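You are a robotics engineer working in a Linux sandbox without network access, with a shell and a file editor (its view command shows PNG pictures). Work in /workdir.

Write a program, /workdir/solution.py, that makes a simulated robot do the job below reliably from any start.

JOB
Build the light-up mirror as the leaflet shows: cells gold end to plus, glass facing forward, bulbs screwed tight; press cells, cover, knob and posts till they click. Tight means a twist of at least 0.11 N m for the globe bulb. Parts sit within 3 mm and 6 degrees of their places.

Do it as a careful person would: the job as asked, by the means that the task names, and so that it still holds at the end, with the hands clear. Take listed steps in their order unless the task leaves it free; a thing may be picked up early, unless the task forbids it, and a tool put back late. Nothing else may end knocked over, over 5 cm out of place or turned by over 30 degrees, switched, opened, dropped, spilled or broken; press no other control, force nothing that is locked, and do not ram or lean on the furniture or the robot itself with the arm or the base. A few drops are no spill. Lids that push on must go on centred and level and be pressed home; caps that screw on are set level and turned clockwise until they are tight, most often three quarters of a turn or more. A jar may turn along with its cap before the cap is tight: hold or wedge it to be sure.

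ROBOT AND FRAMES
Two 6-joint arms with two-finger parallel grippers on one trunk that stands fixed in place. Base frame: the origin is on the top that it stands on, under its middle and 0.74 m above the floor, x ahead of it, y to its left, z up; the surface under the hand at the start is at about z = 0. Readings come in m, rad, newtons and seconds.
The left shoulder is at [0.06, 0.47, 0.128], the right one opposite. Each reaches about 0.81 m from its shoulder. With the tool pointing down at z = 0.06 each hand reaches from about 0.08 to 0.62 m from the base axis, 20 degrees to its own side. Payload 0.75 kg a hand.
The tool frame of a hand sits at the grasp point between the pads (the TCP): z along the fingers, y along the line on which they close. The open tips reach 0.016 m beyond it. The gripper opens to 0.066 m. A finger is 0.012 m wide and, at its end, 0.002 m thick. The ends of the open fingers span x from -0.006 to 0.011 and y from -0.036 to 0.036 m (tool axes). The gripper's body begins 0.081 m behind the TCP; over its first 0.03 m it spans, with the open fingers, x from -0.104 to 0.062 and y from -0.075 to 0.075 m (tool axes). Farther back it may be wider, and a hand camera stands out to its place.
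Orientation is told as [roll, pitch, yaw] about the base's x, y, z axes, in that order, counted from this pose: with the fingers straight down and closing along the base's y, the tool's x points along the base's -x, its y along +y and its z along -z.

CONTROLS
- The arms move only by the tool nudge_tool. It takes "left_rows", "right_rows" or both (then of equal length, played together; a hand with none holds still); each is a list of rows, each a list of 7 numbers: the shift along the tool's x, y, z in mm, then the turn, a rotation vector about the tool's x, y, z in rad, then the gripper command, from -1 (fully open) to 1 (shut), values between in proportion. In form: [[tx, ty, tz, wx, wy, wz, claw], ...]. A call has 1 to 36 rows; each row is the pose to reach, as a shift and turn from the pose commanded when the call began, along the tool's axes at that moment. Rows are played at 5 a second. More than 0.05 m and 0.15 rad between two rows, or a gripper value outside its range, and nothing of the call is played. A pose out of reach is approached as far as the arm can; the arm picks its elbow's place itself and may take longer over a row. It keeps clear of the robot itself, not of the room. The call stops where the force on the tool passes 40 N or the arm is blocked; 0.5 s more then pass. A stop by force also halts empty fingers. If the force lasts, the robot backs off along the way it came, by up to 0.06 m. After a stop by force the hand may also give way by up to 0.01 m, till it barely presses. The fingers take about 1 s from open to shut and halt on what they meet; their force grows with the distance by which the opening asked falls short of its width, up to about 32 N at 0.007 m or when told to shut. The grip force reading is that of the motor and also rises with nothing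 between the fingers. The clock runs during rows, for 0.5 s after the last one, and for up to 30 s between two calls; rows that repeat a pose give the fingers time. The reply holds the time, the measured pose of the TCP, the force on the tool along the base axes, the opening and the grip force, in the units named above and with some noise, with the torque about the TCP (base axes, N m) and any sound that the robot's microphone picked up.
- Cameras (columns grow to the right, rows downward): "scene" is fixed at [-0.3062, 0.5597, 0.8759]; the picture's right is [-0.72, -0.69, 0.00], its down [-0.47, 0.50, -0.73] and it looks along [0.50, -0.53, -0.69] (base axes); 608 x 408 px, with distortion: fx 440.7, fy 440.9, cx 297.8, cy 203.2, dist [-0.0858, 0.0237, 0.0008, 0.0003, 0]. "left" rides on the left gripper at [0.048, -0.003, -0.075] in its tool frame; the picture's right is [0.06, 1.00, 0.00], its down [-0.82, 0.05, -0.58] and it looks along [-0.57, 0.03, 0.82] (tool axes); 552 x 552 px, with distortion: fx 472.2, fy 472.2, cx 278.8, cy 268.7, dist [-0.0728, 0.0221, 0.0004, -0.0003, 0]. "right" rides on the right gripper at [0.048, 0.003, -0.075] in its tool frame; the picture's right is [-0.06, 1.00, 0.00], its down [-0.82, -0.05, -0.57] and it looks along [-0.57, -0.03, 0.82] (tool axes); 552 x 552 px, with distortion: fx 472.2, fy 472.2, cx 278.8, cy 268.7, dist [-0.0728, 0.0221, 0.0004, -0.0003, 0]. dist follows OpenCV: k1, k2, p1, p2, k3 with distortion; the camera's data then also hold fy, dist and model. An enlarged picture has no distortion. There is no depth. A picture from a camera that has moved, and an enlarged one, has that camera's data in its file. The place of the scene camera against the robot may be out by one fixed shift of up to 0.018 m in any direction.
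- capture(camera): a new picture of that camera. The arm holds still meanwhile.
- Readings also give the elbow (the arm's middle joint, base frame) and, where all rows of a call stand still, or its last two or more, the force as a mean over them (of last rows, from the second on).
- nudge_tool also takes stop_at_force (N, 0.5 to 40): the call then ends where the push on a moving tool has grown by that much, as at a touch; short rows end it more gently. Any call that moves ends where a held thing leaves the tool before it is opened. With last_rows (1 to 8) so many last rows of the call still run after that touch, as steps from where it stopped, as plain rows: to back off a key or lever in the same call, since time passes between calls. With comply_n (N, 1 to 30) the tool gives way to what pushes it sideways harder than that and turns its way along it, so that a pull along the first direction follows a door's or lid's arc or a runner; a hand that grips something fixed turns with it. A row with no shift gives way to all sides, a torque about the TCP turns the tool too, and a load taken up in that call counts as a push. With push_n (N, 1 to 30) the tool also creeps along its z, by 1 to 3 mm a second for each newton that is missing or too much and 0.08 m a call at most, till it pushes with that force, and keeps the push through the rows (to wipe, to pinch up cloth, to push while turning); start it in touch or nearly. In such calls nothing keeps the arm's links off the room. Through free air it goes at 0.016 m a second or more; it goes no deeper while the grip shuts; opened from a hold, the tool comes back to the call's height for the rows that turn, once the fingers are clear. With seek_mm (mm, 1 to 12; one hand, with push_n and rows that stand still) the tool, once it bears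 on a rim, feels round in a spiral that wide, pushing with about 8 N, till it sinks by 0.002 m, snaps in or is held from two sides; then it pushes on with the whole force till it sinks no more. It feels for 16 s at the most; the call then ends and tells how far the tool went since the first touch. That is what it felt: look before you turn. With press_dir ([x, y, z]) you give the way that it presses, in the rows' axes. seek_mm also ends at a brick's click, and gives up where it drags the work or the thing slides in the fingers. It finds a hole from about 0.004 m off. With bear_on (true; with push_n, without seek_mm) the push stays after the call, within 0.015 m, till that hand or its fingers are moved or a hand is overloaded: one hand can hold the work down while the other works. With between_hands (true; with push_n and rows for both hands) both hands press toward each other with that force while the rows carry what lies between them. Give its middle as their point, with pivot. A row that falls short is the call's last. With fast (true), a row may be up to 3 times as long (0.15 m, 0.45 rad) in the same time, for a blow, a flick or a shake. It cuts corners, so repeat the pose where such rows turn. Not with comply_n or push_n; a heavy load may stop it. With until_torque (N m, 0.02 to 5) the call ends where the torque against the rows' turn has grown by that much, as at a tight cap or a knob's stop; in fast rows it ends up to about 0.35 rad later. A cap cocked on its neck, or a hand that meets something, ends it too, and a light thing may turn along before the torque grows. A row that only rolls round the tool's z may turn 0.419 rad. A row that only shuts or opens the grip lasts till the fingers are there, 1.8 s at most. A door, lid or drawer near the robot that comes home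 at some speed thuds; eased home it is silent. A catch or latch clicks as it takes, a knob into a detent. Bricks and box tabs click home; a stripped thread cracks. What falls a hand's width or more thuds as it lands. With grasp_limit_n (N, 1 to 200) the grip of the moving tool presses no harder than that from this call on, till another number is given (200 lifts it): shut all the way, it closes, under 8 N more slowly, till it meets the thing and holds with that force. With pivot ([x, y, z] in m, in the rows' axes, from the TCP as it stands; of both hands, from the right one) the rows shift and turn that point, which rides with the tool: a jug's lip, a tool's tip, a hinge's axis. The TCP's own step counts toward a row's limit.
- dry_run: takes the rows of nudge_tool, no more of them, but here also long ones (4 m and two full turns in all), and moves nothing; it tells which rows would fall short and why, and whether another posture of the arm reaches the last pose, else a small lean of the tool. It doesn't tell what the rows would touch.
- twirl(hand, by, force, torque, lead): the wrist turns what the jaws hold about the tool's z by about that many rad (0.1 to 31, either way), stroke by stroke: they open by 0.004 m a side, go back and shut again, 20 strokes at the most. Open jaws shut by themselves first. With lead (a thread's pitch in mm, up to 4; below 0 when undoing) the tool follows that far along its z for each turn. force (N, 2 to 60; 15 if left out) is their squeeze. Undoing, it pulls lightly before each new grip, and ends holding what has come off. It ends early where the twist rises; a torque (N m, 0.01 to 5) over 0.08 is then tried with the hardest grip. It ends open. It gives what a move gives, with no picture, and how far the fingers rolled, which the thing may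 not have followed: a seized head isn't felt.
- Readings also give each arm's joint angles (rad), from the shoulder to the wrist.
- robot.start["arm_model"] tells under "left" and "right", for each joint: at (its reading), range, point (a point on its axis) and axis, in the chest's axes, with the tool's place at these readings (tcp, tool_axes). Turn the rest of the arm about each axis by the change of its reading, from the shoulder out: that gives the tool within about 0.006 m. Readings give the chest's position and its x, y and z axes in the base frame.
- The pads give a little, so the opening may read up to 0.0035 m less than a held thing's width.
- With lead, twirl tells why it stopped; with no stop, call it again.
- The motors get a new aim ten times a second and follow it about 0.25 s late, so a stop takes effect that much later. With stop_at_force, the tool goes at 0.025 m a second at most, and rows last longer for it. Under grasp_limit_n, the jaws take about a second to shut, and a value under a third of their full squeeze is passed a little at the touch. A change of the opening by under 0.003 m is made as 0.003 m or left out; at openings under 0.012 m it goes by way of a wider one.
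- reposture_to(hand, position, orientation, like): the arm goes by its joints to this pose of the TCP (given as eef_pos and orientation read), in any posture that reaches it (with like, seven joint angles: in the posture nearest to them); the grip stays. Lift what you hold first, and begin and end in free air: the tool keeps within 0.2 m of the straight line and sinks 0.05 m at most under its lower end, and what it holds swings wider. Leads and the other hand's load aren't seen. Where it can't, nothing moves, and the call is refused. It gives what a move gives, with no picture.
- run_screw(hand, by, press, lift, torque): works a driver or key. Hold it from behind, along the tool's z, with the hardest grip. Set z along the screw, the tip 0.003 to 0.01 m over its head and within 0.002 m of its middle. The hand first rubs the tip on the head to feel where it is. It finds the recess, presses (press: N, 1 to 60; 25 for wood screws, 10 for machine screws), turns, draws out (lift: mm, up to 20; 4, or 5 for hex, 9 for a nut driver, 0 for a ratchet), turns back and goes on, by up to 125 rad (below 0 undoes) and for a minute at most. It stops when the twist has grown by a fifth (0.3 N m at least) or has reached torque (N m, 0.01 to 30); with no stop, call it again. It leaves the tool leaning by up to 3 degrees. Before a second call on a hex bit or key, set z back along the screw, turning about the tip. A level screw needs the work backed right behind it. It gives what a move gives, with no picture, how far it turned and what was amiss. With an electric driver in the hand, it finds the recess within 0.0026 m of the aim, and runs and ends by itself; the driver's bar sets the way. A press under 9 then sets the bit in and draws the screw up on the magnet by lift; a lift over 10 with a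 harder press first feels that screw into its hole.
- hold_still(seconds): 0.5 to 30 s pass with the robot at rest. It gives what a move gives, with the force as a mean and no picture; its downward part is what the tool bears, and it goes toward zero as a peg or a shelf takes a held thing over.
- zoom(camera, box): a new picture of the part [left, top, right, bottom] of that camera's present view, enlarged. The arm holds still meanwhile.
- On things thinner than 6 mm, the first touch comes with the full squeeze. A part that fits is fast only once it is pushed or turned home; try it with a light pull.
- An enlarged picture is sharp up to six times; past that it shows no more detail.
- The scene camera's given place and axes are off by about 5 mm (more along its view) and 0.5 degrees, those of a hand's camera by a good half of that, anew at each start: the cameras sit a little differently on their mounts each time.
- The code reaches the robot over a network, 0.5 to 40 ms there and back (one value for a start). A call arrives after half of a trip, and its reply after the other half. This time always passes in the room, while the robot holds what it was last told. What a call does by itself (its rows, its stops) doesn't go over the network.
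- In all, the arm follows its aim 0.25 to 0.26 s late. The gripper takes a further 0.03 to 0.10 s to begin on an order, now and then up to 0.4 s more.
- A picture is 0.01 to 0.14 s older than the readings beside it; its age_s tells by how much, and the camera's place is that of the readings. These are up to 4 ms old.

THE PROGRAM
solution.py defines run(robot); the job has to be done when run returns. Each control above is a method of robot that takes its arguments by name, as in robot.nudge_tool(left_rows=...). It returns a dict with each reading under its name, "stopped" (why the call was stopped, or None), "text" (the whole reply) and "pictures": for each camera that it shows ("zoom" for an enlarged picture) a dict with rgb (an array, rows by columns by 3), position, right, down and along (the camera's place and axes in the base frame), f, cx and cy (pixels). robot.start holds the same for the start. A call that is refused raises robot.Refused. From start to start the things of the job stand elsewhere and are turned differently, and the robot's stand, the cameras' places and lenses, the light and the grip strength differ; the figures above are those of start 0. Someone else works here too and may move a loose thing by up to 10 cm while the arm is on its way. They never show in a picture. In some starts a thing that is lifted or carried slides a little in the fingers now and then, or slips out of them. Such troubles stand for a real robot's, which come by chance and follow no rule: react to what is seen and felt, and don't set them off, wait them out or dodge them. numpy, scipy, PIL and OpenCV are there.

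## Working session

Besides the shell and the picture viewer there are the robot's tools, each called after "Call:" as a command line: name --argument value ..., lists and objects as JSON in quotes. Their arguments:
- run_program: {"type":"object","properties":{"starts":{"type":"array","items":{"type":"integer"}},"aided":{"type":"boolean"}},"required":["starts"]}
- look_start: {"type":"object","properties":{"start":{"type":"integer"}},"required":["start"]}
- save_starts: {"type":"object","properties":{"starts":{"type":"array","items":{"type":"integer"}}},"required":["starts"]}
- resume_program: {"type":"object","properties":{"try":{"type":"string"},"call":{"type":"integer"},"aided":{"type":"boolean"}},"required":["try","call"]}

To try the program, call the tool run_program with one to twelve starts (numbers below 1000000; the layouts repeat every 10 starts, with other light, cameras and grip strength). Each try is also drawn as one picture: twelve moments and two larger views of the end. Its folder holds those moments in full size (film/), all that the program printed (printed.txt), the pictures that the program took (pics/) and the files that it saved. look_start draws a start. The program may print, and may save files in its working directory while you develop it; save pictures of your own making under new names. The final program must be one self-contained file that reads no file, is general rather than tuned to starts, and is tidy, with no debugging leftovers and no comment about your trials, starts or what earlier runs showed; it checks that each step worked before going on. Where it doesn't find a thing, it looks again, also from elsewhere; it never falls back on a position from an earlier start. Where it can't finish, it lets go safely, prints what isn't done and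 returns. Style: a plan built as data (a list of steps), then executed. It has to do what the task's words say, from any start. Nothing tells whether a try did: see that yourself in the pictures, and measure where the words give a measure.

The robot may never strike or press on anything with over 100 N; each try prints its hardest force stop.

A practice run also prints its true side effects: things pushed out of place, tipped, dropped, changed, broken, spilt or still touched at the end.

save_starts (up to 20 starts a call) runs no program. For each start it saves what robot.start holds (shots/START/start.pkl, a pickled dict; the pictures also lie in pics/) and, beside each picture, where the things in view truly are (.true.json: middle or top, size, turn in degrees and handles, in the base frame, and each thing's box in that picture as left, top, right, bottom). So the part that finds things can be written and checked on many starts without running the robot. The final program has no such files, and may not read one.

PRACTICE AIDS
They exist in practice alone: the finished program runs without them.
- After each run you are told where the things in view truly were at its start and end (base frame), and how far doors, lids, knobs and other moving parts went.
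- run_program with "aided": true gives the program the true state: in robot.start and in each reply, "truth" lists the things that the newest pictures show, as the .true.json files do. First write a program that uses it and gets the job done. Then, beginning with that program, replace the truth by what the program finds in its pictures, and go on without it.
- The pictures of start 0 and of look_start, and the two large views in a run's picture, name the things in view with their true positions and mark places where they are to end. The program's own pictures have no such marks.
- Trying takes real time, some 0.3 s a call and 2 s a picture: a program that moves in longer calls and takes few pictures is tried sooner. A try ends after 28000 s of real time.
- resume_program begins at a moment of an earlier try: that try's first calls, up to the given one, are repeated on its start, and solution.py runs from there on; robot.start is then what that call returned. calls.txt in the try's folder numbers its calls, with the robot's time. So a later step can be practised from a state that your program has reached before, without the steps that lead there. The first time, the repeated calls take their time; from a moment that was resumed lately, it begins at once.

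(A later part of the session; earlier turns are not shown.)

Call:
run_program --starts '[118,119,120,121,122,123,124,125,126,127,128,129]'

```text
start 118: the program ran to its end; ended at 2013 s after 1096 calls; force stops 0; side effects: none; picture: runs/043_start118/film.png
truly, at the start (base frame, m): mirror panel middle [0.183, 0.333, 0.066], turned -2.0 degrees; bulb rail middle [0.178, 0.209, 0.04], turned -2.0 degrees; round magnifier middle [0.18, 0.271, 0.055], turned -2.0 degrees; blue cell middle [0.163, -0.231, 0.031], turned -89.0 degrees; blue cell middle [0.165, -0.317, 0.031], turned -89.0 degrees; battery cover middle [0.089, -0.24, 0.033], turned -89.0 degrees; dimmer knob middle [0.091, -0.33, 0.031], turned -89.0 degrees; grooved post middle [0.095, 0.274, 0.084], turned -92.0 degrees; grooved post middle [0.265, 0.268, 0.084], turned -92.0 degrees; globe bulb middle [0.222, -0.232, 0.035], turned -89.0 degrees; globe bulb middle [0.224, -0.312, 0.035], turned -89.0 degrees; globe bulb middle [0.282, -0.231, 0.035], turned -89.0 degrees; globe bulb middle [0.284, -0.311, 0.035], turned -89.0 degrees; frame holder middle [0.18, 0.271, 0.012], turned -92.0 degrees; bulb holder middle [0.178, -0.273, 0.014], turned -89.0 degrees
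truly, at the end (base frame, m): mirror panel middle [0.22, -0.001, 0.09], turned -90.0 degrees; bulb rail middle [0.22, -0.001, 0.166], turned -90.0 degrees; round magnifier middle [0.145, -0.092, 0.055], turned -90.0 degrees; battery cover middle [0.15, 0.062, 0.035], turned -90.0 degrees; dimmer knob middle [0.145, -0.03, 0.039], turned -91.0 degrees; grooved post middle [0.22, 0.1, 0.084], turned -90.0 degrees; grooved post middle [0.22, -0.1, 0.084], turned -90.0 degrees; globe bulb middle [0.221, 0.092, 0.194], turned -90.0 degrees; globe bulb middle [0.221, 0.03, 0.194], turned -90.0 degrees; globe bulb middle [0.22, -0.032, 0.194], turned -90.0 degrees; globe bulb middle [0.22, -0.094, 0.194], turned -90.0 degrees; bulb holder middle [0.174, -0.276, 0.014], turned -89.0 degrees; frame holder middle [0.18, 0.272, 0.012], turned -92.0 degrees; mirror leaflet middle [0.436, 0.007, 0.133], turned -91.0 degrees
knob: it is not as it was
the mirror is built

start 119: the program ran to its end; ended at 1848 s after 1025 calls; force stops 0; side effects: none; picture: runs/043_start119/film.png
truly, at the start (base frame, m): mirror panel middle [0.158, 0.306, 0.066], turned -7.0 degrees; bulb rail middle [0.143, 0.183, 0.04], turned -7.0 degrees; round magnifier middle [0.151, 0.244, 0.055], turned -7.0 degrees; blue cell middle [0.168, -0.224, 0.031], turned -90.0 degrees; blue cell middle [0.168, -0.31, 0.031], turned -90.0 degrees; battery cover middle [0.094, -0.231, 0.033], turned -90.0 degrees; dimmer knob middle [0.093, -0.321, 0.031], turned -90.0 degrees; grooved post middle [0.066, 0.254, 0.084], turned -97.0 degrees; grooved post middle [0.235, 0.234, 0.084], turned -97.0 degrees; globe bulb middle [0.227, -0.227, 0.035], turned -90.0 degrees; globe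 bulb middle [0.226, -0.307, 0.035], turned -90.0 degrees; globe bulb middle [0.287, -0.228, 0.035], turned -90.0 degrees; globe bulb middle [0.286, -0.308, 0.035], turned -90.0 degrees; bulb holder middle [0.181, -0.267, 0.014], turned -90.0 degrees; frame holder middle [0.151, 0.244, 0.012], turned -97.0 degrees; mirror leaflet middle [0.434, 0.005, 0.133], turned -90.0 degrees
truly, at the end (base frame, m): mirror panel middle [0.221, -0.002, 0.09], turned -90.0 degrees; bulb rail middle [0.221, -0.001, 0.166], turned -91.0 degrees; round magnifier middle [0.145, -0.092, 0.055], turned -90.0 degrees; battery cover middle [0.151, 0.062, 0.035], turned -90.0 degrees; dimmer knob middle [0.146, -0.03, 0.039], turned -91.0 degrees; grooved post middle [0.221, 0.099, 0.084], turned -90.0 degrees; grooved post middle [0.22, -0.101, 0.084], turned -90.0 degrees; globe bulb middle [0.222, 0.092, 0.194], turned -91.0 degrees; globe bulb middle [0.221, 0.03, 0.194], turned -90.0 degrees; globe bulb middle [0.221, -0.032, 0.194], turned -105.0 degrees; globe bulb middle [0.22, -0.094, 0.194], turned -91.0 degrees; bulb holder middle [0.18, -0.269, 0.014], turned -91.0 degrees; frame holder middle [0.151, 0.245, 0.012], turned -97.0 degrees; mirror leaflet middle [0.434, 0.005, 0.133], turned -90.0 degrees
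mirror: it did not stay in its seat
the mirror is built

start 120: the program ran to its end; ended at 1908 s after 1066 calls; force stops 0; side effects: none; picture: runs/043_start120/film.png
truly, at the start (base frame, m): mirror panel middle [0.176, 0.325, 0.066], turned -6.0 degrees; bulb rail middle [0.163, 0.202, 0.04], turned -6.0 degrees; round magnifier middle [0.17, 0.264, 0.055], turned -6.0 degrees; blue cell middle [0.153, -0.197, 0.031], turned -90.0 degrees; blue cell middle [0.153, -0.283, 0.031], turned -90.0 degrees; battery cover middle [0.079, -0.205, 0.033], turned -90.0 degrees; dimmer knob middle [0.079, -0.295, 0.031], turned -90.0 degrees; grooved post middle [0.085, 0.272, 0.084], turned -96.0 degrees; grooved post middle [0.254, 0.255, 0.084], turned -96.0 degrees; globe bulb middle [0.212, -0.2, 0.035], turned -90.0 degrees; globe bulb middle [0.212, -0.28, 0.035], turned -90.0 degrees; globe bulb middle [0.272, -0.2, 0.035], turned -90.0 degrees; globe bulb middle [0.272, -0.28, 0.035], turned -90.0 degrees; bulb holder middle [0.167, -0.24, 0.014], turned -90.0 degrees; frame holder middle [0.17, 0.264, 0.012], turned -96.0 degrees
truly, at the end (base frame, m): mirror panel middle [0.221, -0.002, 0.09], turned -91.0 degrees; bulb rail middle [0.221, -0.001, 0.166], turned -91.0 degrees; round magnifier middle [0.145, -0.092, 0.055], turned -91.0 degrees; battery cover middle [0.152, 0.062, 0.035], turned -91.0 degrees; dimmer knob middle [0.146, -0.03, 0.039], turned -90.0 degrees; grooved post middle [0.222, 0.099, 0.084], turned -90.0 degrees; grooved post middle [0.22, -0.101, 0.084], turned -91.0 degrees; globe bulb middle [0.223, 0.092, 0.194], turned -91.0 degrees; globe bulb middle [0.222, 0.03, 0.194], turned -90.0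 degrees; globe bulb middle [0.221, -0.032, 0.194], turned -90.0 degrees; globe bulb middle [0.22, -0.094, 0.194], turned -91.0 degrees; frame holder middle [0.169, 0.265, 0.012], turned -96.0 degrees; bulb holder middle [0.163, -0.244, 0.014], turned -91.0 degrees; mirror leaflet middle [0.434, 0.016, 0.133], turned -93.0 degrees
the mirror is built

start 121: the program ran to its end; ended at 1869 s after 1042 calls; force stops 0; side effects: none; picture: runs/043_start121/film.png
truly, at the start (base frame, m): mirror panel middle [0.161, 0.341, 0.066], turned 13.0 degrees; bulb rail middle [0.189, 0.22, 0.04], turned 13.0 degrees; round magnifier middle [0.175, 0.28, 0.055], turned 13.0 degrees; blue cell middle [0.158, -0.219, 0.031], turned -92.0 degrees; blue cell middle [0.154, -0.305, 0.031], turned -92.0 degrees; battery cover middle [0.083, -0.223, 0.033], turned -92.0 degrees; dimmer knob middle [0.079, -0.313, 0.031], turned -92.0 degrees; grooved post middle [0.092, 0.261, 0.084], turned -77.0 degrees; grooved post middle [0.258, 0.299, 0.084], turned -77.0 degrees; globe bulb middle [0.216, -0.224, 0.035], turned -92.0 degrees; globe bulb middle [0.213, -0.304, 0.035], turned -92.0 degrees; globe bulb middle [0.276, -0.227, 0.035], turned -92.0 degrees; globe bulb middle [0.273, -0.307, 0.035], turned -92.0 degrees; frame holder middle [0.175, 0.28, 0.012], turned -77.0 degrees; bulb holder middle [0.169, -0.262, 0.014], turned -92.0 degrees; mirror leaflet middle [0.445, 0.005, 0.133], turned -90.0 degrees
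truly, at the end (base frame, m): mirror panel middle [0.221, -0.002, 0.09], turned -90.0 degrees; bulb rail middle [0.22, -0.002, 0.166], turned -90.0 degrees; round magnifier middle [0.145, -0.093, 0.055], turned -89.0 degrees; battery cover middle [0.15, 0.061, 0.035], turned -90.0 degrees; dimmer knob middle [0.145, -0.031, 0.039], turned -90.0 degrees; grooved post middle [0.221, 0.099, 0.084], turned -90.0 degrees; grooved post middle [0.22, -0.101, 0.084], turned -90.0 degrees; globe bulb middle [0.221, 0.091, 0.194], turned -90.0 degrees; globe bulb middle [0.221, 0.029, 0.194], turned -90.0 degrees; globe bulb middle [0.22, -0.033, 0.194], turned -90.0 degrees; globe bulb middle [0.22, -0.095, 0.194], turned -105.0 degrees; frame holder middle [0.175, 0.281, 0.012], turned -77.0 degrees; bulb holder middle [0.167, -0.265, 0.014], turned -93.0 degrees
the mirror is built

start 122: the program ran to its end; ended at 1840 s after 998 calls; force stops 0; side effects: none; picture: runs/043_start122/film.png
truly, at the start (base frame, m): mirror panel middle [0.184, 0.314, 0.066], turned -6.0 degrees; bulb rail middle [0.171, 0.19, 0.04], turned -6.0 degrees; round magnifier middle [0.177, 0.252, 0.055], turned -6.0 degrees; blue cell middle [0.166, -0.229, 0.031], turned -90.0 degrees; blue cell middle [0.165, -0.315, 0.031], turned -90.0 degrees; battery cover middle [0.091, -0.237, 0.033], turned -90.0 degrees; grooved post middle [0.093, 0.261, 0.084], turned -96.0 degrees; grooved post middle [0.262, 0.243, 0.084], turned -96.0 degrees; globe bulb middle [0.224, -0.232, 0.035], turned -90.0 degrees; globe bulb middle [0.224, -0.312, 0.035], turned -90.0 degrees; globe bulb middle [0.284, -0.233, 0.035], turned -90.0 degrees; globe bulb middle [0.284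, -0.313, 0.035], turned -90.0 degrees; frame holder middle [0.177, 0.252, 0.012], turned -96.0 degrees; bulb holder middle [0.179, -0.272, 0.014], turned -90.0 degrees
truly, at the end (base frame, m): mirror panel middle [0.22, -0.001, 0.09], turned -90.0 degrees; bulb rail middle [0.22, -0.001, 0.166], turned -90.0 degrees; round magnifier middle [0.147, -0.092, 0.055], turned -90.0 degrees; battery cover middle [0.151, 0.061, 0.035], turned -90.0 degrees; dimmer knob middle [0.145, -0.031, 0.039], turned -90.0 degrees; grooved post middle [0.221, 0.099, 0.084], turned -90.0 degrees; grooved post middle [0.22, -0.101, 0.084], turned -90.0 degrees; globe bulb middle [0.221, 0.092, 0.194], turned -90.0 degrees; globe bulb middle [0.221, 0.03, 0.194], turned -90.0 degrees; globe bulb middle [0.22, -0.032, 0.194], turned -148.0 degrees; globe bulb middle [0.22, -0.094, 0.194], turned -90.0 degrees; bulb holder middle [0.177, -0.274, 0.014], turned -91.0 degrees; frame holder middle [0.177, 0.253, 0.012], turned -96.0 degrees
the mirror is built

start 123: the program ran to its end; ended at 1870 s after 1034 calls; force stops 0; side effects: none; picture: runs/043_start123/film.png
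truly, at the start (base frame, m): mirror panel middle [0.147, 0.311, 0.066], turned 2.0 degrees; bulb rail middle [0.151, 0.187, 0.04], turned 2.0 degrees; round magnifier middle [0.149, 0.249, 0.055], turned 2.0 degrees; blue cell middle [0.163, -0.211, 0.031], turned -96.0 degrees; blue cell middle [0.154, -0.297, 0.031], turned -96.0 degrees; battery cover middle [0.088, -0.212, 0.033], turned -96.0 degrees; dimmer knob middle [0.078, -0.301, 0.031], turned -96.0 degrees; grooved post middle [0.064, 0.246, 0.084], turned -88.0 degrees; grooved post middle [0.234, 0.251, 0.084], turned -88.0 degrees; globe bulb middle [0.22, -0.22, 0.035], turned -96.0 degrees; globe bulb middle [0.212, -0.3, 0.035], turned -96.0 degrees; globe bulb middle [0.28, -0.227, 0.035], turned -96.0 degrees; globe bulb middle [0.272, -0.306, 0.035], turned -96.0 degrees; bulb holder middle [0.172, -0.256, 0.014], turned -96.0 degrees; frame holder middle [0.149, 0.249, 0.012], turned -88.0 degrees; mirror leaflet middle [0.442, -0.003, 0.133], turned -90.0 degrees
truly, at the end (base frame, m): mirror panel middle [0.221, -0.002, 0.09], turned -90.0 degrees; bulb rail middle [0.221, -0.002, 0.166], turned -91.0 degrees; round magnifier middle [0.145, -0.093, 0.055], turned -91.0 degrees; battery cover middle [0.151, 0.061, 0.035], turned -90.0 degrees; dimmer knob middle [0.146, -0.031, 0.039], turned -90.0 degrees; grooved post middle [0.221, 0.099, 0.084], turned -90.0 degrees; grooved post middle [0.22, -0.101, 0.084], turned -90.0 degrees; globe bulb middle [0.222, 0.091, 0.194], turned -91.0 degrees; globe bulb middle [0.221, 0.029, 0.194], turned -90.0 degrees; globe bulb middle [0.22, -0.033, 0.194], turned -90.0 degrees; globe bulb middle [0.22, -0.095, 0.194], turned -90.0 degrees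; bulb holder middle [0.169, -0.258, 0.014], turned -96.0 degrees; frame holder middle [0.148, 0.25, 0.012], turned -88.0 degrees
the mirror is built

start 124: the program ran to its end; ended at 1704 s after 526 calls; force stops 0; side effects: none; picture: runs/043_start124/film.png
truly, at the start (base frame, m): mirror panel middle [0.146, 0.301, 0.066], turned -4.0 degrees; bulb rail middle [0.137, 0.177, 0.04], turned -4.0 degrees; round magnifier middle [0.141, 0.239, 0.055], turned -4.0 degrees; blue cell middle [0.169, -0.218, 0.031], turned -95.0 degrees; blue cell middle [0.162, -0.303, 0.031], turned -95.0 degrees; battery cover middle [0.094, -0.219, 0.033], turned -95.0 degrees; dimmer knob middle [0.087, -0.309, 0.031], turned -95.0 degrees; grooved post middle [0.057, 0.245, 0.084], turned -94.0 degrees; grooved post middle [0.226, 0.233, 0.084], turned -94.0 degrees; globe bulb middle [0.227, -0.225, 0.035], turned -95.0 degrees; globe bulb middle [0.22, -0.305, 0.035], turned -95.0 degrees; globe bulb middle [0.287, -0.23, 0.035], turned -95.0 degrees; globe bulb middle [0.28, -0.31, 0.035], turned -95.0 degrees; bulb holder middle [0.179, -0.262, 0.014], turned -95.0 degrees; frame holder middle [0.141, 0.239, 0.012], turned -94.0 degrees
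truly, at the end (base frame, m): mirror panel middle [0.146, 0.301, 0.066], turned -4.0 degrees; bulb rail middle [0.137, 0.177, 0.04], turned -4.0 degrees; round magnifier middle [0.141, 0.239, 0.055], turned -4.0 degrees; blue cell middle [0.152, 0.058, 0.023], turned -90.0 degrees; blue cell middle [0.162, -0.303, 0.031], turned -95.0 degrees; battery cover middle [0.094, -0.219, 0.033], turned -95.0 degrees; dimmer knob middle [0.087, -0.309, 0.031], turned -95.0 degrees; grooved post middle [0.057, 0.245, 0.084], turned -94.0 degrees; grooved post middle [0.226, 0.233, 0.084], turned -94.0 degrees; globe bulb middle [0.227, -0.225, 0.035], turned -95.0 degrees; globe bulb middle [0.221, -0.305, 0.035], turned -95.0 degrees; globe bulb middle [0.287, -0.23, 0.035], turned -95.0 degrees; globe bulb middle [0.28, -0.31, 0.035], turned -95.0 degrees; bulb holder middle [0.179, -0.262, 0.014], turned -95.0 degrees; frame holder middle [0.141, 0.239, 0.012], turned -94.0 degrees; mirror leaflet middle [0.435, -0.001, 0.133], turned -90.0 degrees
cell: it did not stay in its seat
giving up: the cell cannot be fitted
not done: press cell, press cell, press cover, press knob, press post, press post, set mirror, set rail, set bulb, screw bulb, set bulb, screw bulb, set bulb, screw bulb, set bulb, screw bulb, set magnifier

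start 125: the program ran to its end; ended at 1905 s after 1047 calls; force stops 0; side effects: none; picture: runs/043_start125/film.png
truly, at the start (base frame, m): mirror panel middle [0.155, 0.338, 0.066], turned 16.0 degrees; bulb rail middle [0.189, 0.219, 0.04], turned 16.0 degrees; round magnifier middle [0.172, 0.278, 0.055], turned 16.0 degrees; blue cell middle [0.16, -0.224, 0.031], turned -86.0 degrees; blue cell middle [0.167, -0.31, 0.031], turned -86.0 degrees; battery cover middle [0.086, -0.238, 0.033], turned -86.0 degrees; dimmer knob middle [0.093, -0.327, 0.031], turned -86.0 degrees; grooved post middle [0.09, 0.255, 0.084], turned -74.0 degrees; grooved post middle [0.254, 0.302, 0.084], turned -74.0 degrees; globe bulb middle [0.219, -0.222, 0.035], turned -86.0 degrees; globe bulb middle [0.225, -0.302, 0.035], turned -86.0 degrees; globe bulb middle [0.278, -0.218, 0.035], turned -86.0 degrees; globe bulb middle [0.285, -0.298, 0.035], turned -86.0 degrees; bulb holder middle [0.177, -0.266, 0.014], turned -86.0 degrees; frame holder middle [0.172, 0.278, 0.012], turned -74.0 degrees
truly, at the end (base frame, m): mirror panel middle [0.22, -0.002, 0.09], turned -90.0 degrees; bulb rail middle [0.221, -0.002, 0.166], turned -91.0 degrees; round magnifier middle [0.145, -0.092, 0.055], turned -90.0 degrees; battery cover middle [0.151, 0.061, 0.035], turned -90.0 degrees; dimmer knob middle [0.145, -0.031, 0.039], turned -89.0 degrees; grooved post middle [0.221, 0.099, 0.084], turned -90.0 degrees; grooved post middle [0.22, -0.101, 0.084], turned -90.0 degrees; globe bulb middle [0.221, 0.091, 0.194], turned -91.0 degrees; globe bulb middle [0.221, 0.029, 0.194], turned -90.0 degrees; globe bulb middle [0.22, -0.033, 0.194],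 turned -90.0 degrees; globe bulb middle [0.22, -0.095, 0.194], turned -91.0 degrees; frame holder middle [0.171, 0.279, 0.012], turned -74.0 degrees; bulb holder middle [0.172, -0.27, 0.014], turned -87.0 degrees; mirror leaflet middle [0.439, -0.005, 0.133], turned -90.0 degrees
the mirror is built

start 126: the program ran to its end; ended at 2163 s after 1172 calls; force stops 0; side effects: none; picture: runs/043_start126/film.png
truly, at the start (base frame, m): mirror panel middle [0.147, 0.334, 0.066], turned 20.0 degrees; bulb rail middle [0.189, 0.217, 0.04], turned 20.0 degrees; round magnifier middle [0.168, 0.275, 0.055], turned 20.0 degrees; blue cell middle [0.168, -0.198, 0.031], turned -94.0 degrees; blue cell middle [0.162, -0.284, 0.031], turned -94.0 degrees; battery cover middle [0.093, -0.201, 0.033], turned -94.0 degrees; dimmer knob middle [0.087, -0.29, 0.031], turned -94.0 degrees; grooved post middle [0.088, 0.247, 0.084], turned -70.0 degrees; grooved post middle [0.248, 0.304, 0.084], turned -70.0 degrees; globe bulb middle [0.226, -0.205, 0.035], turned -94.0 degrees; globe bulb middle [0.221, -0.285, 0.035], turned -94.0 degrees; globe bulb middle [0.286, -0.209, 0.035], turned -94.0 degrees; globe bulb middle [0.28, -0.289, 0.035], turned -94.0 degrees; mirror leaflet middle [0.446, 0.006, 0.133], turned -90.0 degrees; mirror plinth middle [0.176, 0.0, 0.021], turned -90.0 degrees; bulb holder middle [0.179, -0.242, 0.014], turned -94.0 degrees
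truly, at the end (base frame, m): mirror panel middle [0.221, -0.001, 0.09], turned -90.0 degrees; bulb rail middle [0.221, -0.001, 0.166], turned -91.0 degrees; round magnifier middle [0.145, -0.092, 0.055], turned -90.0 degrees; battery cover middle [0.151, 0.062, 0.035], turned -90.0 degrees; dimmer knob middle [0.146, -0.03, 0.039], turned -90.0 degrees; grooved post middle [0.221, 0.1, 0.084], turned -90.0 degrees; grooved post middle [0.22, -0.1, 0.084], turned -91.0 degrees; globe bulb middle [0.222, 0.092, 0.194], turned -91.0 degrees; globe bulb middle [0.221, 0.03, 0.194], turned -91.0 degrees; globe bulb middle [0.22, -0.032, 0.194], turned -89.0 degrees; globe bulb middle [0.22, -0.094, 0.194], turned -90.0 degrees; frame holder middle [0.167, 0.277, 0.012], turned -70.0 degrees; bulb holder middle [0.174, -0.246, 0.014], turned -95.0 degrees
the mirror is built

start 127: the program ran to its end; ended at 1945 s after 1077 calls; force stops 0; side effects: none; picture: runs/043_start127/film.png
truly, at the start (base frame, m): mirror panel middle [0.17, 0.326, 0.066], turned 4.0 degrees; bulb rail middle [0.18, 0.202, 0.04], turned 4.0 degrees; round magnifier middle [0.175, 0.264, 0.055], turned 4.0 degrees; blue cell middle [0.165, -0.209, 0.031], turned -96.0 degrees; blue cell middle [0.156, -0.295, 0.031], turned -96.0 degrees; battery cover middle [0.09, -0.21, 0.033], turned -96.0 degrees; dimmer knob middle [0.081, -0.299, 0.031], turned -96.0 degrees; grooved post middle [0.09, 0.257, 0.084], turned -86.0 degrees; grooved post middle [0.26, 0.27, 0.084], turned -86.0 degrees; globe bulb middle [0.223, -0.218, 0.035], turned -96.0 degrees; globe bulb middle [0.215, -0.298, 0.035], turned -96.0 degrees; globe bulb middle [0.283, -0.225,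 0.035], turned -96.0 degrees; globe bulb middle [0.274, -0.304, 0.035], turned -96.0 degrees; bulb holder middle [0.174, -0.254, 0.014], turned -96.0 degrees; frame holder middle [0.175, 0.264, 0.012], turned -86.0 degrees
truly, at the end (base frame, m): mirror panel middle [0.22, -0.002, 0.09], turned -90.0 degrees; bulb rail middle [0.221, -0.002, 0.166], turned -91.0 degrees; round magnifier middle [0.145, -0.093, 0.055], turned -90.0 degrees; battery cover middle [0.151, 0.061, 0.035], turned -90.0 degrees; dimmer knob middle [0.145, -0.031, 0.039], turned -90.0 degrees; grooved post middle [0.221, 0.099, 0.084], turned -90.0 degrees; grooved post middle [0.22, -0.101, 0.084], turned -90.0 degrees; globe bulb middle [0.222, 0.091, 0.194], turned -91.0 degrees; globe bulb middle [0.221, 0.029, 0.194], turned -90.0 degrees; globe bulb middle [0.22, -0.033, 0.194], turned -90.0 degrees; globe bulb middle [0.22, -0.095, 0.194], turned -91.0 degrees; frame holder middle [0.174, 0.266, 0.012], turned -85.0 degrees; bulb holder middle [0.171, -0.256, 0.014], turned -96.0 degrees; mirror leaflet middle [0.443, 0.014, 0.133], turned -88.0 degrees
the mirror is built

start 128: the program ran to its end; ended at 1844 s after 1014 calls; force stops 0; side effects: none; picture: runs/043_start128/film.png
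truly, at the start (base frame, m): mirror panel middle [0.183, 0.333, 0.066], turned -2.0 degrees; bulb rail middle [0.178, 0.209, 0.04], turned -2.0 degrees; round magnifier middle [0.18, 0.271, 0.055], turned -2.0 degrees; blue cell middle [0.163, -0.231, 0.031], turned -89.0 degrees; blue cell middle [0.165, -0.317, 0.031], turned -89.0 degrees; battery cover middle [0.089, -0.24, 0.033], turned -89.0 degrees; dimmer knob middle [0.091, -0.33, 0.031], turned -89.0 degrees; grooved post middle [0.095, 0.274, 0.084], turned -92.0 degrees; grooved post middle [0.265, 0.268, 0.084], turned -92.0 degrees; globe bulb middle [0.222, -0.232, 0.035], turned -89.0 degrees; globe bulb middle [0.224, -0.312, 0.035], turned -89.0 degrees; globe bulb middle [0.282, -0.231, 0.035], turned -89.0 degrees; globe bulb middle [0.284, -0.311, 0.035], turned -89.0 degrees; mirror leaflet middle [0.436, 0.007, 0.133], turned -91.0 degrees; mirror plinth middle [0.176, 0.0, 0.021], turned -90.0 degrees; bulb holder middle [0.178, -0.273, 0.014], turned -89.0 degrees
truly, at the end (base frame, m): mirror panel middle [0.221, -0.001, 0.09], turned -90.0 degrees; bulb rail middle [0.221, 0.0, 0.166], turned -90.0 degrees; round magnifier middle [0.145, -0.092, 0.055], turned -90.0 degrees; battery cover middle [0.151, 0.062, 0.035], turned -90.0 degrees; dimmer knob middle [0.146, -0.03, 0.039], turned -90.0 degrees; grooved post middle [0.221, 0.1, 0.084], turned -90.0 degrees; grooved post middle [0.221, -0.1, 0.084], turned -90.0 degrees; globe bulb middle [0.222, 0.093, 0.194], turned -91.0 degrees; globe bulb middle [0.221, 0.031, 0.194], turned -90.0 degrees; globe bulb middle [0.221, -0.031, 0.194], turned -90.0 degrees; globe bulb middle [0.22, -0.093, 0.194], turned -90.0 degrees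; bulb holder middle [0.175, -0.277, 0.014], turned -90.0 degrees; frame holder middle [0.18, 0.272, 0.012], turned -92.0 degrees
the mirror is built

start 129: the program ran to its end; ended at 1872 s after 1040 calls; force stops 0; side effects: none; picture: runs/043_start129/film.png
truly, at the start (base frame, m): mirror panel middle [0.158, 0.306, 0.066], turned -7.0 degrees; bulb rail middle [0.143, 0.183, 0.04], turned -7.0 degrees; round magnifier middle [0.151, 0.244, 0.055], turned -7.0 degrees; blue cell middle [0.168, -0.224, 0.031], turned -90.0 degrees; blue cell middle [0.168, -0.31, 0.031], turned -90.0 degrees; battery cover middle [0.094, -0.231, 0.033], turned -90.0 degrees; dimmer knob middle [0.093, -0.321, 0.031], turned -90.0 degrees; grooved post middle [0.066, 0.254, 0.084], turned -97.0 degrees; grooved post middle [0.235, 0.234, 0.084], turned -97.0 degrees; globe bulb middle [0.227, -0.227, 0.035], turned -90.0 degrees; globe bulb middle [0.226, -0.307, 0.035], turned -90.0 degrees; globe bulb middle [0.287, -0.228, 0.035], turned -90.0 degrees; globe bulb middle [0.286, -0.308, 0.035], turned -90.0 degrees; mirror leaflet middle [0.434, 0.005, 0.133], turned -90.0 degrees; mirror plinth middle [0.176, 0.0, 0.021], turned -90.0 degrees; bulb holder middle [0.181, -0.267, 0.014], turned -90.0 degrees
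truly, at the end (base frame, m): mirror panel middle [0.22, -0.002, 0.09], turned -90.0 degrees; bulb rail middle [0.221, -0.002, 0.166], turned -90.0 degrees; round magnifier middle [0.145, -0.092, 0.055], turned -90.0 degrees; battery cover middle [0.151, 0.061, 0.035], turned -90.0 degrees; dimmer knob middle [0.146, -0.031, 0.039], turned -90.0 degrees; grooved post middle [0.221, 0.099, 0.084], turned -90.0 degrees; grooved post middle [0.22, -0.101, 0.084], turned -90.0 degrees; globe bulb middle [0.221, 0.091, 0.194], turned -90.0 degrees; globe bulb middle [0.221, 0.029, 0.194], turned -91.0 degrees; globe bulb middle [0.22, -0.033, 0.194], turned -90.0 degrees; globe bulb middle [0.22, -0.095, 0.194], turned -90.0 degrees; bulb holder middle [0.179, -0.27, 0.014], turned -91.0 degrees; frame holder middle [0.15, 0.246, 0.012], turned -97.0 degrees; mirror leaflet middle [0.434, 0.005, 0.133], turned -90.0 degrees
the mirror is built
```

```bash
cd /workdir; cat runs/043_start124/printed.txt; wc -l runs/043_start124/calls.txt; ls runs/043_start124/pics | grep png | tr '\n' ' ' | cut -c1-6000; cat /tmp/mont2.py
```

```text
cell: it did not stay in its seat
giving up: the cell cannot be fitted
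not done: press cell, press cell, press cover, press knob, press post, press post, set mirror, set rail, set bulb, screw bulb, set bulb, screw bulb, set bulb, screw bulb, set bulb, screw bulb, set magnifier
526 runs/043_start124/calls.txt
000_left.png 000_right.png 000_scene.png 001_zoom.png 005_zoom.png 008_zoom.png 014_zoom.png 018_zoom.png 022_zoom.png 026_zoom.png 030_zoom.png 034_zoom.png 039_zoom.png 042_zoom.png 048_zoom.png 052_zoom.png 056_zoom.png 060_zoom.png 064_zoom.png 068_zoom.png 073_zoom.png 076_zoom.png 080_zoom.png 083_zoom.png 087_zoom.png 090_zoom.png 094_zoom.png 098_zoom.png 103_zoom.png 106_zoom.png 109_zoom.png 113_zoom.png 116_zoom.png 120_zoom.png 123_zoom.png 127_zoom.png 133_zoom.png 140_zoom.png 144_zoom.png 151_zoom.png 154_zoom.png 155_zoom.png 160_zoom.png 163_zoom.png 167_zoom.png 170_zoom.png 174_zoom.png 177_zoom.png 181_zoom.png 182_zoom.png 186_zoom.png 189_zoom.png 193_zoom.png 195_zoom.png 200_zoom.png 205_zoom.png 208_zoom.png 210_zoom.png 213_zoom.png 215_zoom.png 219_zoom.png 221_zoom.png 226_zoom.png 228_zoom.png 232_zoom.png 233_zoom.png 236_zoom.png 238_zoom.png 241_zoom.png 243_zoom.png 247_zoom.png 249_zoom.png 253_zoom.png 254_zoom.png 260_zoom.png 270_zoom.png 271_zoom.png 278_zoom.png 283_zoom.png 286_zoom.png 287_zoom.png 290_zoom.png 293_zoom.png 297_zoom.png 298_zoom.png 302_zoom.png 305_zoom.png 308_zoom.png 311_zoom.png 328_zoom.png 331_zoom.png 334_zoom.png 335_zoom.png 339_zoom.png 342_zoom.png 345_zoom.png 348_zoom.png 366_zoom.png 370_zoom.png 373_zoom.png 375_zoom.png 379_zoom.png 382_zoom.png 385_zoom.png 388_zoom.png 405_zoom.png 408_zoom.png 411_zoom.png 412_zoom.png 415_zoom.png 419_zoom.png 422_zoom.png 425_zoom.png 441_zoom.png 444_zoom.png 448_zoom.png 449_zoom.png 453_zoom.png 456_zoom.png 459_zoom.png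 462_zoom.png 478_zoom.png 481_zoom.png 484_zoom.png 485_zoom.png 489_zoom.png 492_zoom.png 495_zoom.png 499_zoom.png 515_zoom.png 518_zoom.png 521_zoom.png 522_zoom.png 526_zoom.png 529_zoom.png 532_zoom.png 535_zoom.png 551_zoom.png 554_zoom.png 557_zoom.png 558_zoom.png 561_zoom.png 564_zoom.png 567_zoom.png 571_zoom.png 
import sys,glob,cv2,numpy as np,re
run,lo,hi=sys.argv[1],int(sys.argv[2]),int(sys.argv[3]); size=int(sys.argv[4]) if len(sys.argv)>4 else 300
fs=[f for _,f in sorted([(int(re.search(r'pics/(\d+)_',f).group(1)),f) for f in glob.glob(f'runs/{run}/pics/*zoom.png')])]
calls=[int(l.split()[0]) for l in open(f'runs/{run}/calls.txt') if l.split()[3]=='zoom']
assert len(fs)==len(calls),(len(fs),len(calls))
ims=[]
for n,f in zip(calls,fs):
    if lo<=n<=hi:
        im=cv2.imread(f); im=cv2.resize(im[::-1,::-1] if im.shape[0]==im.shape[1] else im,(size,size),interpolation=cv2.INTER_AREA).copy(); cv2.putText(im,str(n),(4,16),0,0.6,(0,255,255),2); ims.append(im)
c=max(1,1500//size)
while len(ims)%c: ims.append(ims[0]*0)
cv2.imwrite('m1.png',np.vstack([np.hstack(ims[i:i+c]) for i in range(0,len(ims),c)]))
```

View /workdir/runs/043_start124/film.png

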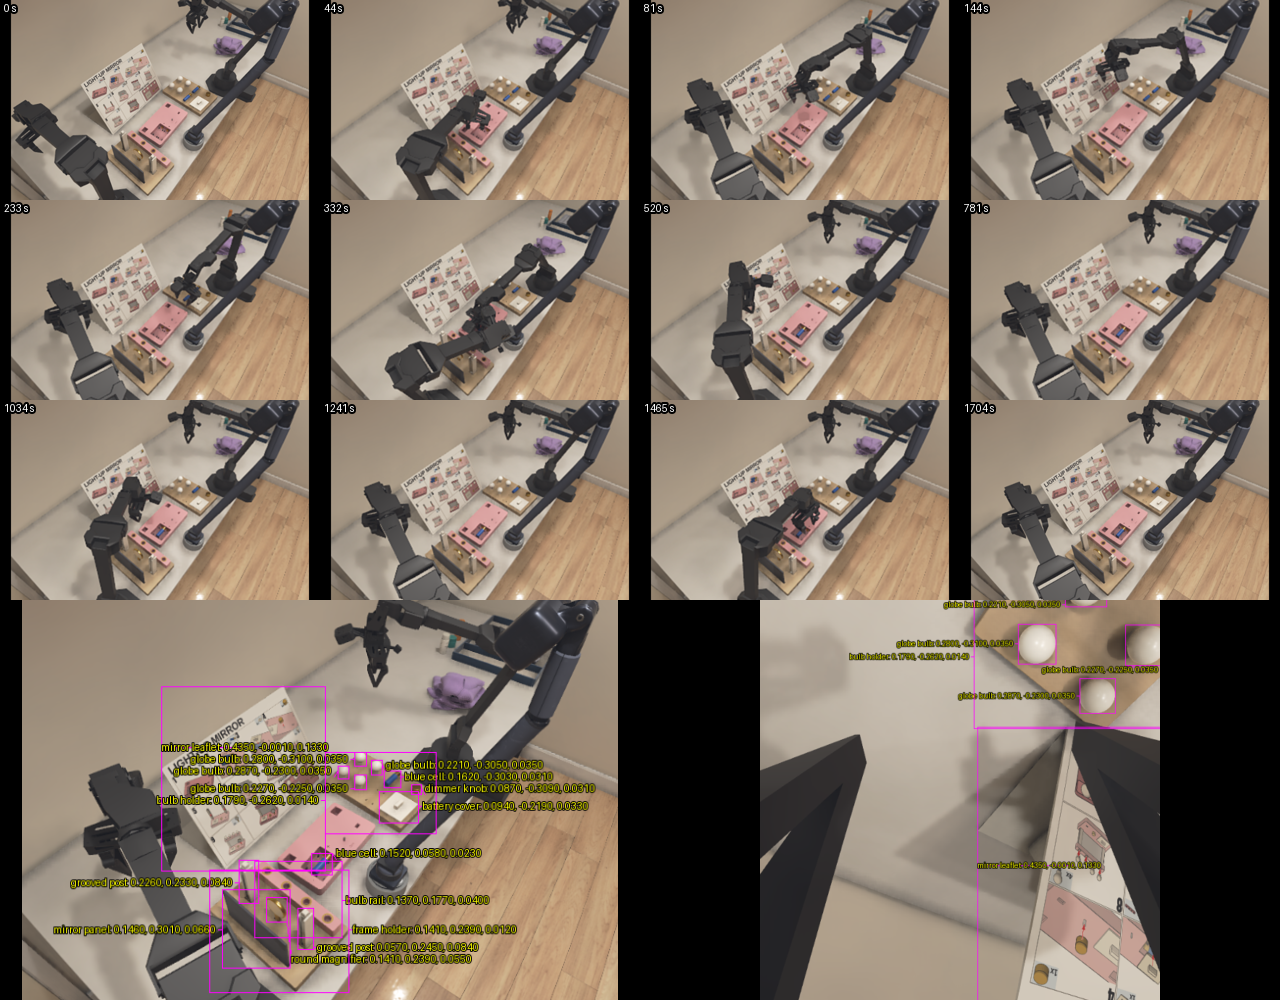

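```bash
cd /workdir; sed -n 318,356p src/s5_job.py; cat src/s4_cell.py
```

```text
    def shove(self):
        cost, arm, start, end = min(self.shoves(), key=first, default=(np.inf, None, None, None))
        if cost == np.inf:
            raise Trouble("no grasp is within reach")
        note("shove", cost, arm.side, show(start), show(end))
        self.arm, motion = arm, end @ inverse(start)
        self.cell.withdraw(self.cell.other(arm))
        arm.grip(0)
        arm.travel(raised(start, 50))
        arm.steady(raised(start, 36), 1.5)
        arm.rise(start[2, 3] - arm.pose[2, 3], 4)
        self.part.known = False
        arm.slide(motion @ arm.pose_at(arm.aim), 3)
        self.part.hang(self.part.parent, motion @ self.part.pose, FLAT)
        arm.rise(50)
        arm.grip(OPEN)

    def headroom(self, tool):
        """How far the tool must rise for its fingertips to be clear above the part."""
        return apply(self.part.pose, self.part.shape.corners())[:, 2].max() - fingertip(tool) + 6

    def close_in(self, opening):
        """Brings the open fingers round the part."""
        part, arm = self.part, self.arm

        def above(height):
            return raised(part.pose @ self.grasp, height)
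        top = self.headroom(above(0))
        self.cell.withdraw(self.cell.other(arm))
        arm.grip(OPEN)
        arm.travel(above(top + 25))
        part.loosen(spread((1, 1, 0), (0, 0, 0.4)), pose(part.middle))
        sight = self.vision.follow(self.vision.snap(arm.camera), part, pose(part.middle))[part]
        if not sight.good or (sight.quality < 0.45 and self.tries == 1):
            raise Trouble("it is not as it was")
        arm.grip(opening)
        for _ in range(3):
            arm.steady(above(top), 1.0)


# ---------------------------------------------------------------- the work cell

WORK_AREA = np.array([200.0, 0, 25]), (140, 400)    # middle and half size of the table within reach
POLE = np.array([(0, 0, z, 52) for z in (0, 50)] + [(-0.4 * k, 0, 80 + k, 42) for k in range(0, 500, 40)])
FLAT = spread((1, 1, 0), (0, 0, 0.4))               # how well a thing on the table stays put
HOLDER_TURNS = np.arange(-36, 37, 4) * DEG


def over(holder, points):
    """Whether each point lies over a holder."""
    return holder.shape.solids[0].gap(apply(inverse(holder.pose), points * (1, 1, 0))) < 1


class Cell:
    """The robot and the things round it."""

    def __init__(self, robot):
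        self.robot, self.belief = robot, Belief()
        self.arms = [Arm(self, side) for side in ("left", "right")]
        self.scene = Camera(self.belief, "scene", robot.start["pictures"]["scene"], None, np.eye(4), spread(11, 0.5))
        self.table = Thing(self.belief, "table", None)
        self.things, self.holders, self.backdrop, self.heard = [], [], [], []
        self.nests = defaultdict(list)      # for each kind of part, the hosts and places that are made for it
        self.vision, self.chance, self.resting = Vision(self), np.random.default_rng(0), True

    def call(self, control, **arguments):
        reply = getattr(self.robot, control)(**arguments)
        if control != "zoom":
            self.resting = False
            for arm in self.arms:
                arm.read(reply)
                if reply["stopped"]:
                    arm.lose_track()
        if reply.get("heard"):
            self.heard.append(reply["heard"])
        return reply

    def come_to_rest(self):
        """Waits till the arms have ceased to sway, so that their readings go with the next picture."""
        for _ in range(0 if self.resting else 4):
            before = [arm.joints for arm in self.arms]
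            self.call("hold_still", seconds=0.5)
            sway = max(arm.span(joints, arm.joints) for arm, joints in zip(self.arms, before))
            self.resting = sway < 0.45
            if sway < 1.2:
                break

    def add(self, name, shape, parent=None, place=np.eye(4), deviation=FLAT):
        self.things.append(Thing(self.belief, name, shape, parent, place, deviation))
        self.nests[name].append((parent, place))
        return self.things[-1]

    def other(self, arm):
        return self.arms[1 - self.arms.index(arm)]

    def nearest_arms(self, place):
        return sorted(self.arms, key=lambda arm: norm(arm.pivots[0] - place[:3, 3]))

    def contents(self, holder):
        return [thing for thing in self.things if thing.parent is holder]

    def family(self, thing):
        """A thing with all that rests in it."""
        return [thing] + [member for part in self.contents(thing) for member in self.family(part)]

    # keeping clear

    def clearance(self, ignore, more=()):
        """A function that tells about how far each of some points is from the things, the trunk and more balls."""
        balls = np.vstack([POLE, *(arm.foot for arm in self.arms), *more])
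        solids = [(t.pose, solid) for t in self.things if t.known and t not in ignore for solid in t.shape.solids]
        faces = [solid.faces @ inverse(place) for place, solid in solids + self.backdrop] + [[(0, 0, 0, np.inf)]]
        firsts, faces = np.cumsum([0] + [len(f) for f in faces[:-1]]), np.vstack(faces)

        def distances(points):
            to_solids = np.maximum.reduceat(points @ faces[:, :3].T + faces[:, 3], firsts, axis=1).min(1)
            return np.minimum(to_solids, (cdist(points, balls[:, :3]) - balls[:, 3]).min(1))
        return distances

    def gauge(self, arm, ignore=(), opening=None, others=(), alone=False, tips=True):
        """A function that tells, for joints of the arm, the least gap between it (with its load) and all else."""
        load, other = self.contents(arm), self.other(arm)
        postures = () if alone else (other.joints, *others)
        distances = self.clearance([*load, *ignore], [other.balls(joints) + (0, 0, 0, 10) for joints in postures])
        carried = [apply(inverse(arm.pose) @ t.pose, t.shape.outline(AFAR)[0][::9]) for t in load if t not in ignore]
        carried = np.vstack(carried + [np.zeros((0, 3))])

        def gap(joints):
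            balls = arm.balls(joints, opening, tips)
            if len(carried):
                balls = np.vstack([balls, np.c_[apply(arm.pose_at(joints), carried), np.zeros(len(carried))]])
            return (np.minimum(distances(balls[:, :3]), balls[:, 2]) - balls[:, 3]).min()
        return gap

    def route(self, arm, goal, margin):
        """Stops, in joints, of a way to goal that keeps that margin from everything, except near its ends; or None."""
        gap = self.gauge(arm)
        start = arm.aim
        least = [min(margin, gap(end) - 1.5) for end in (start, goal)]

        def clear(a, b):
            count = int(arm.span(a, b) / (margin / 2)) + 2
            for joints in self.chance.permutation(np.linspace(a, b, count)):
                needed = min(low + margin * arm.span(end, joints) / 150 for end, low in zip((start, goal), least))
                if gap(joints) < min(margin, needed):
                    return False
            return True

        def exits(end):
            """Joints, above and nearer to the shoulder, that can be reached straight from end."""
            m = arm.pose_at(end)
            inward = (arm.pivots[0] - m[:3, 3]) * (1, 1, 0)
            shifts = [Z * up + inward * share for up in (15, 45, 90, 140, 200) for share in (0, 0.12, 0.3)]
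            found = [arm.solve(pose(shift) @ m, end) for shift in shifts]
            return [end] + [joints for joints in found if joints is not None and clear(end, joints)]

        if gap(goal) < -3:
            return None
        if clear(start, goal):
            return [goal]
        ups, downs = exits(start), exits(goal)
        ways = [[up, down] for up in ups for down in downs]
        for scatter in (0.1, 0.2, 0.3, 0.4, 0.5):
            for way in sorted(ways, key=lambda w: sum(map(arm.span, [start, *w], [*w, goal]))):
                if all(map(clear, way, way[1:])):
                    return [*way, goal]
            ways = []
            for _ in range(80):
                up, down = self.chance.choice(ups), self.chance.choice(downs)
                between = up + (down - up) * self.chance.uniform(0, 1, 6)
                between += self.chance.normal(0, scatter, 6) * (1, 1, 1, 0, 1, 0)
                ways += [[up, between, down]] if arm.allows(between, 0.05) else []
        return None

    def withdraw(self, arm):
        """Takes an arm to its own side, out of the other's way."""
        side = np.sign(arm.pivots[0, 1])
        rest = pointing(arm.pivots[0] * (1, 1, 0) + (230, -side * 90, 290), -side * 35)
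        if norm(arm.pose[:3, 3] - rest[:3, 3]) > 40:
            arm.travel(rest)

    # looking

    def view(self, arm, target, bearing, elevation, distance):
        """The tool pose from which the arm's camera sees target, looking towards bearing and down by elevation."""
        forward = pose(turn=Z * bearing * DEG)[:3, :3] @ (np.cos(elevation * DEG), 0, -np.sin(elevation * DEG))
        tool = pointing((0, 0, 0), bearing, 90 - elevation - 33)
        return pose(target - forward * distance - apply(tool, arm.camera.link.anchor[:3, 3])) @ tool

    def tour(self, arm, target, things, count, distances=(170, 215, 270), elevations=(20, 35, 50, 65), margin=22,
             others=()):
        """Takes the arm to well separated places from which it sees most of the things near target; yields at each."""
        gap = self.gauge(arm, others=others)
        points = np.vstack([target] + [apply(t.pose, t.shape.outline(AFAR)[0]) for t in things])
        points = points[np.argsort(norm(points - target, axis=1))[:len(points) // 2 + 1:3]]
        bodies = [(t.pose, t.shape.solids) for t in self.things if t.known and t not in things]
        bodies += self.other(arm).bodies(arm.camera)
        outward = np.arctan2(*(target - arm.pivots[0])[1::-1]) / DEG
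        offers = []
        for bearing in outward + np.arange(-75, 76, 15):
            for elevation in elevations:
                for distance in distances:
                    tool = self.view(arm, target, bearing, elevation, distance)
                    joints = arm.solve(tool, margin=0.1)
                    room = 0 if joints is None or joints[4] < 0.35 or abs(joints[5]) > 1.8 else gap(joints)
                    if room < margin:
                        continue
                    eye = (tool @ arm.camera.link.anchor)[:3, 3]
                    merit = (0.05 + unhidden(eye, points, bodies).mean()) * (distances[0] / distance) ** 0.8
                    merit *= (1 - abs(elevation - elevations[1]) / 150) * min(1, room / 50) ** 0.4
                    offers.append((merit, unit(eye - target), tool))
                    break
        seen = []
        while offers and len(seen) < count:
            offers.sort(key=lambda offer: offer[0] * min([1.0] + [norm(offer[1] - direction) for direction in seen]))
            _, direction, tool = offers.pop()
            try:
                arm.travel(tool, (22,))
            except NoWay:
                continue
            seen.append(direction)
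            yield

    def calibrate(self, arm):
        """Finds how the hand's camera sits against the fingers: the best match from many first guesses."""
        views, results, fingers = [], [], arm.fingers
        for opening in (36, OPEN):
            arm.grip(opening)
            views.append((self.vision.snap(arm.camera), finger_shape(arm.width)))
        undo = self.vision.remember(fingers)
        while len(results) < 300 and not any(match > 1.95 for match, _ in results):
            guess, match = self.belief.mean.copy(), 0
            guess[arm.camera.link.at] = self.chance.normal(0, MOUNT * 1.2)
            for picture, shape in views:
                fingers.shape = shape
                match += self.vision.fit(picture, [fingers], guess, 7)[fingers].edges
                guess = None
            results.append((match, self.vision.remember(fingers)))
            note(DBG.setdefault("cal", []).append((match, arm.camera.link.error[:3].copy())))
            undo()
        max(results, key=first)[1]()
        note("calibration", calsum())

    def pin(self, picture, holder):
        """Fits a picture of a holder, and searches if the nearest match is poor. Tells how well it matches."""
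        undo = self.vision.remember(holder)
        sight = self.vision.fit(picture)[holder]
        if sight.edges < 0.8:
            undo()
            self.vision.acquire(picture, self.family(holder), holder.pose, 70, np.arange(-12, 13, 3) * DEG, 3)
            sight = self.vision.fit(picture)[holder]
        if sight.edges > 0.7:
            self.vision.balance(picture, holder)
        return sight.edges

    def survey(self):
        """Finds the holders and what is in them from afar, or else by going over the table with a hand's camera."""
        middle, reach = WORK_AREA
        for camera in chain([self.scene], *(self.sweep(middle + Y * y) for y in (250, -250, 0))):
            picture = self.vision.snap(camera, *((middle, 700) if camera is self.scene else ()))
            for holder in self.holders:
                if not holder.known:
                    holder.hang(None, pose(middle * (1, 1, 0)), FLAT)
                    self.vision.acquire(picture, self.family(holder), pose(middle), reach, HOLDER_TURNS, 5, FLAT * 30)
                    if holder.known:
                        self.vision.balance(picture, holder)
            if all(holder.known for holder in self.holders):
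                return
        raise Trouble("the kit is not to be seen")

    def sweep(self, target, things=(), count=2, distances=(340, 390, 290), elevations=(50, 65, 80)):
        """Takes a hand that holds nothing to places well above target, and yields its camera at each."""
        arm = min((arm for arm in self.arms if not self.contents(arm)), key=lambda arm: norm(arm.pivots[0] - target))
        if not self.contents(self.other(arm)):
            self.withdraw(self.other(arm))
        for _ in self.tour(arm, target, things, count, distances, elevations, 40):
            yield arm.camera

    def check_holder(self, holder, picture, sights):
        """Searches for a holder that the picture should show and does not. Tells whether it is found to have moved."""
        bar = sights[holder].quality + 0.1 if sights[holder].good else 0
        if sights[holder].length < 150 or bar > 0.75:
            return False
        return self.vision.acquire(picture, self.family(holder), holder.pose, 120, HOLDER_TURNS, 5, FLAT * 30, bar) > 0

    def holder_under(self, point):
        """The holder that a point is over, or the table."""
        return next((holder for holder in self.holders if over(holder, point)), self.table)

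    def heights(self, points):
        """The height of the holder or table under each point."""
        heights = np.zeros(len(points))
        for holder in self.holders:
            heights[over(holder, points)] = holder.shape.solids[0].corners[:, 2].max()
        return heights

    def free_places(self, part):
        """Poses, picked by chance, in which a part could rest clear of all else, each with what it would rest on."""
        middle, reach = WORK_AREA
        rests, outline = part.shape.rests, part.shape.outline(AFAR)[0][::9]
        distances = {holder: self.clearance([part, holder]) for holder in (self.table, *self.holders[1:])}
        for spot in middle + self.chance.uniform(-0.9, 0.9, (1500, 3)) * (*reach, 0):
            spot[2], holder = self.heights(spot[None])[0], self.holder_under(spot)
            place = part.shape.resting(rests[self.chance.integers(len(rests))], self.chance.uniform(0, 7), spot)
            points = apply(place, outline)
            cramped = any(norm((spot - arm.pivots[0])[:2]) < 220 for arm in self.arms)
            if holder in distances and not cramped and distances[holder](points).min() > 20:
                if (self.heights(spot + 1.2 * (points - spot)) == spot[2]).all():
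                    yield holder, place

    def take_stock(self, picture):
        """Fits a picture, and searches it for holders that have moved."""
        sights = self.vision.fit(picture)
        if any([self.check_holder(holder, picture, sights) for holder in self.holders]):
            sights = self.vision.fit(picture)
        return sights

    def hunt(self, part, spot):
        """Searches for a part near spot, from afar and then from close by. Gives the best match and its pose.
        A place that is made for the part wins if it matches about as well."""
        hunt, part.known = Hunt(self, part), False
        for camera in chain(self.sweep(spot, count=3), [self.scene]):
            picture = self.vision.snap(camera, *((spot, 420) if camera is self.scene else ()))
            self.take_stock(picture)
            hunt.add(picture)
        places = hunt.refine(hunt.scan(spot, 170, 5) + hunt.nests + [part.pose])
        note("hunt", part.name, hunt.match(places[0]), [show(p) for p in places])
        part.hang(self.table, places[0], FLAT)
        part.known, spot = True, part.middle
        for camera in self.sweep(spot, [part], 4, (190, 240, 300), (35, 50, 65)):
            picture = self.vision.snap(camera, spot, 110 + 2 * norm(np.ptp(part.shape.corners(), axis=0)))
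            self.vision.fit(picture, [t for t in self.things if t is not part])
            hunt.add(picture)
        nests = [nest for nest in hunt.nests if norm(apply(nest, part.shape.middle()) - spot) < 80]
        place = hunt.refine(places + hunt.scan(spot, 24, 3) + nests)[0]
        note("hunted", part.name, 0, hunt.match(place), show(place), "nests", [round(hunt.match(n), 2) for n in nests], keep_hunt(hunt, place))
        return max([(hunt.match(place), place)] + [(hunt.match(nest) + 0.03, nest) for nest in nests], key=first)

    def confirm(self, thing, spot):
        """Looks from several sides near spot till a picture shows a thing at its believed place."""
        for camera in chain(self.sweep(spot, [thing], 3), [self.scene]):
            sight = self.take_stock(self.vision.snap(camera, *((spot, 350) if camera is self.scene else ())))[thing]
            if sight.good and sight.quality > 0.6:
                return True
        return False

    def find(self, thing, loose):
        """Makes sure of a thing's place; a loose one may lie anywhere on the table."""
        spots = [WORK_AREA[0] + (x, y, 0) for y in (-150, 150, -400, 400) for x in (-130, 110)]
        spots = sorted([thing.middle * (1, 1, 0) + Z * 25] + spots, key=lambda spot: norm((spot - thing.middle)[:2]))
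        found = thing.known and self.confirm(thing, thing.middle)
        if not found and loose:
            results = []
            while spots and not any(match > 0.72 for match, _ in results):
                results.append(self.hunt(thing, spots.pop(0)))
            match, place = max(results, key=first)
            thing.hang(self.holder_under(apply(place, thing.shape.middle())), place, spread(0.7, 2))
            found = thing.known = match > 0.62
        if not found and not any(self.confirm(thing, spot) for spot in spots):
            raise Lost(f"the {thing.name} is not to be seen")
        for arm in self.arms:
            if not self.contents(arm):
                self.withdraw(arm)
```

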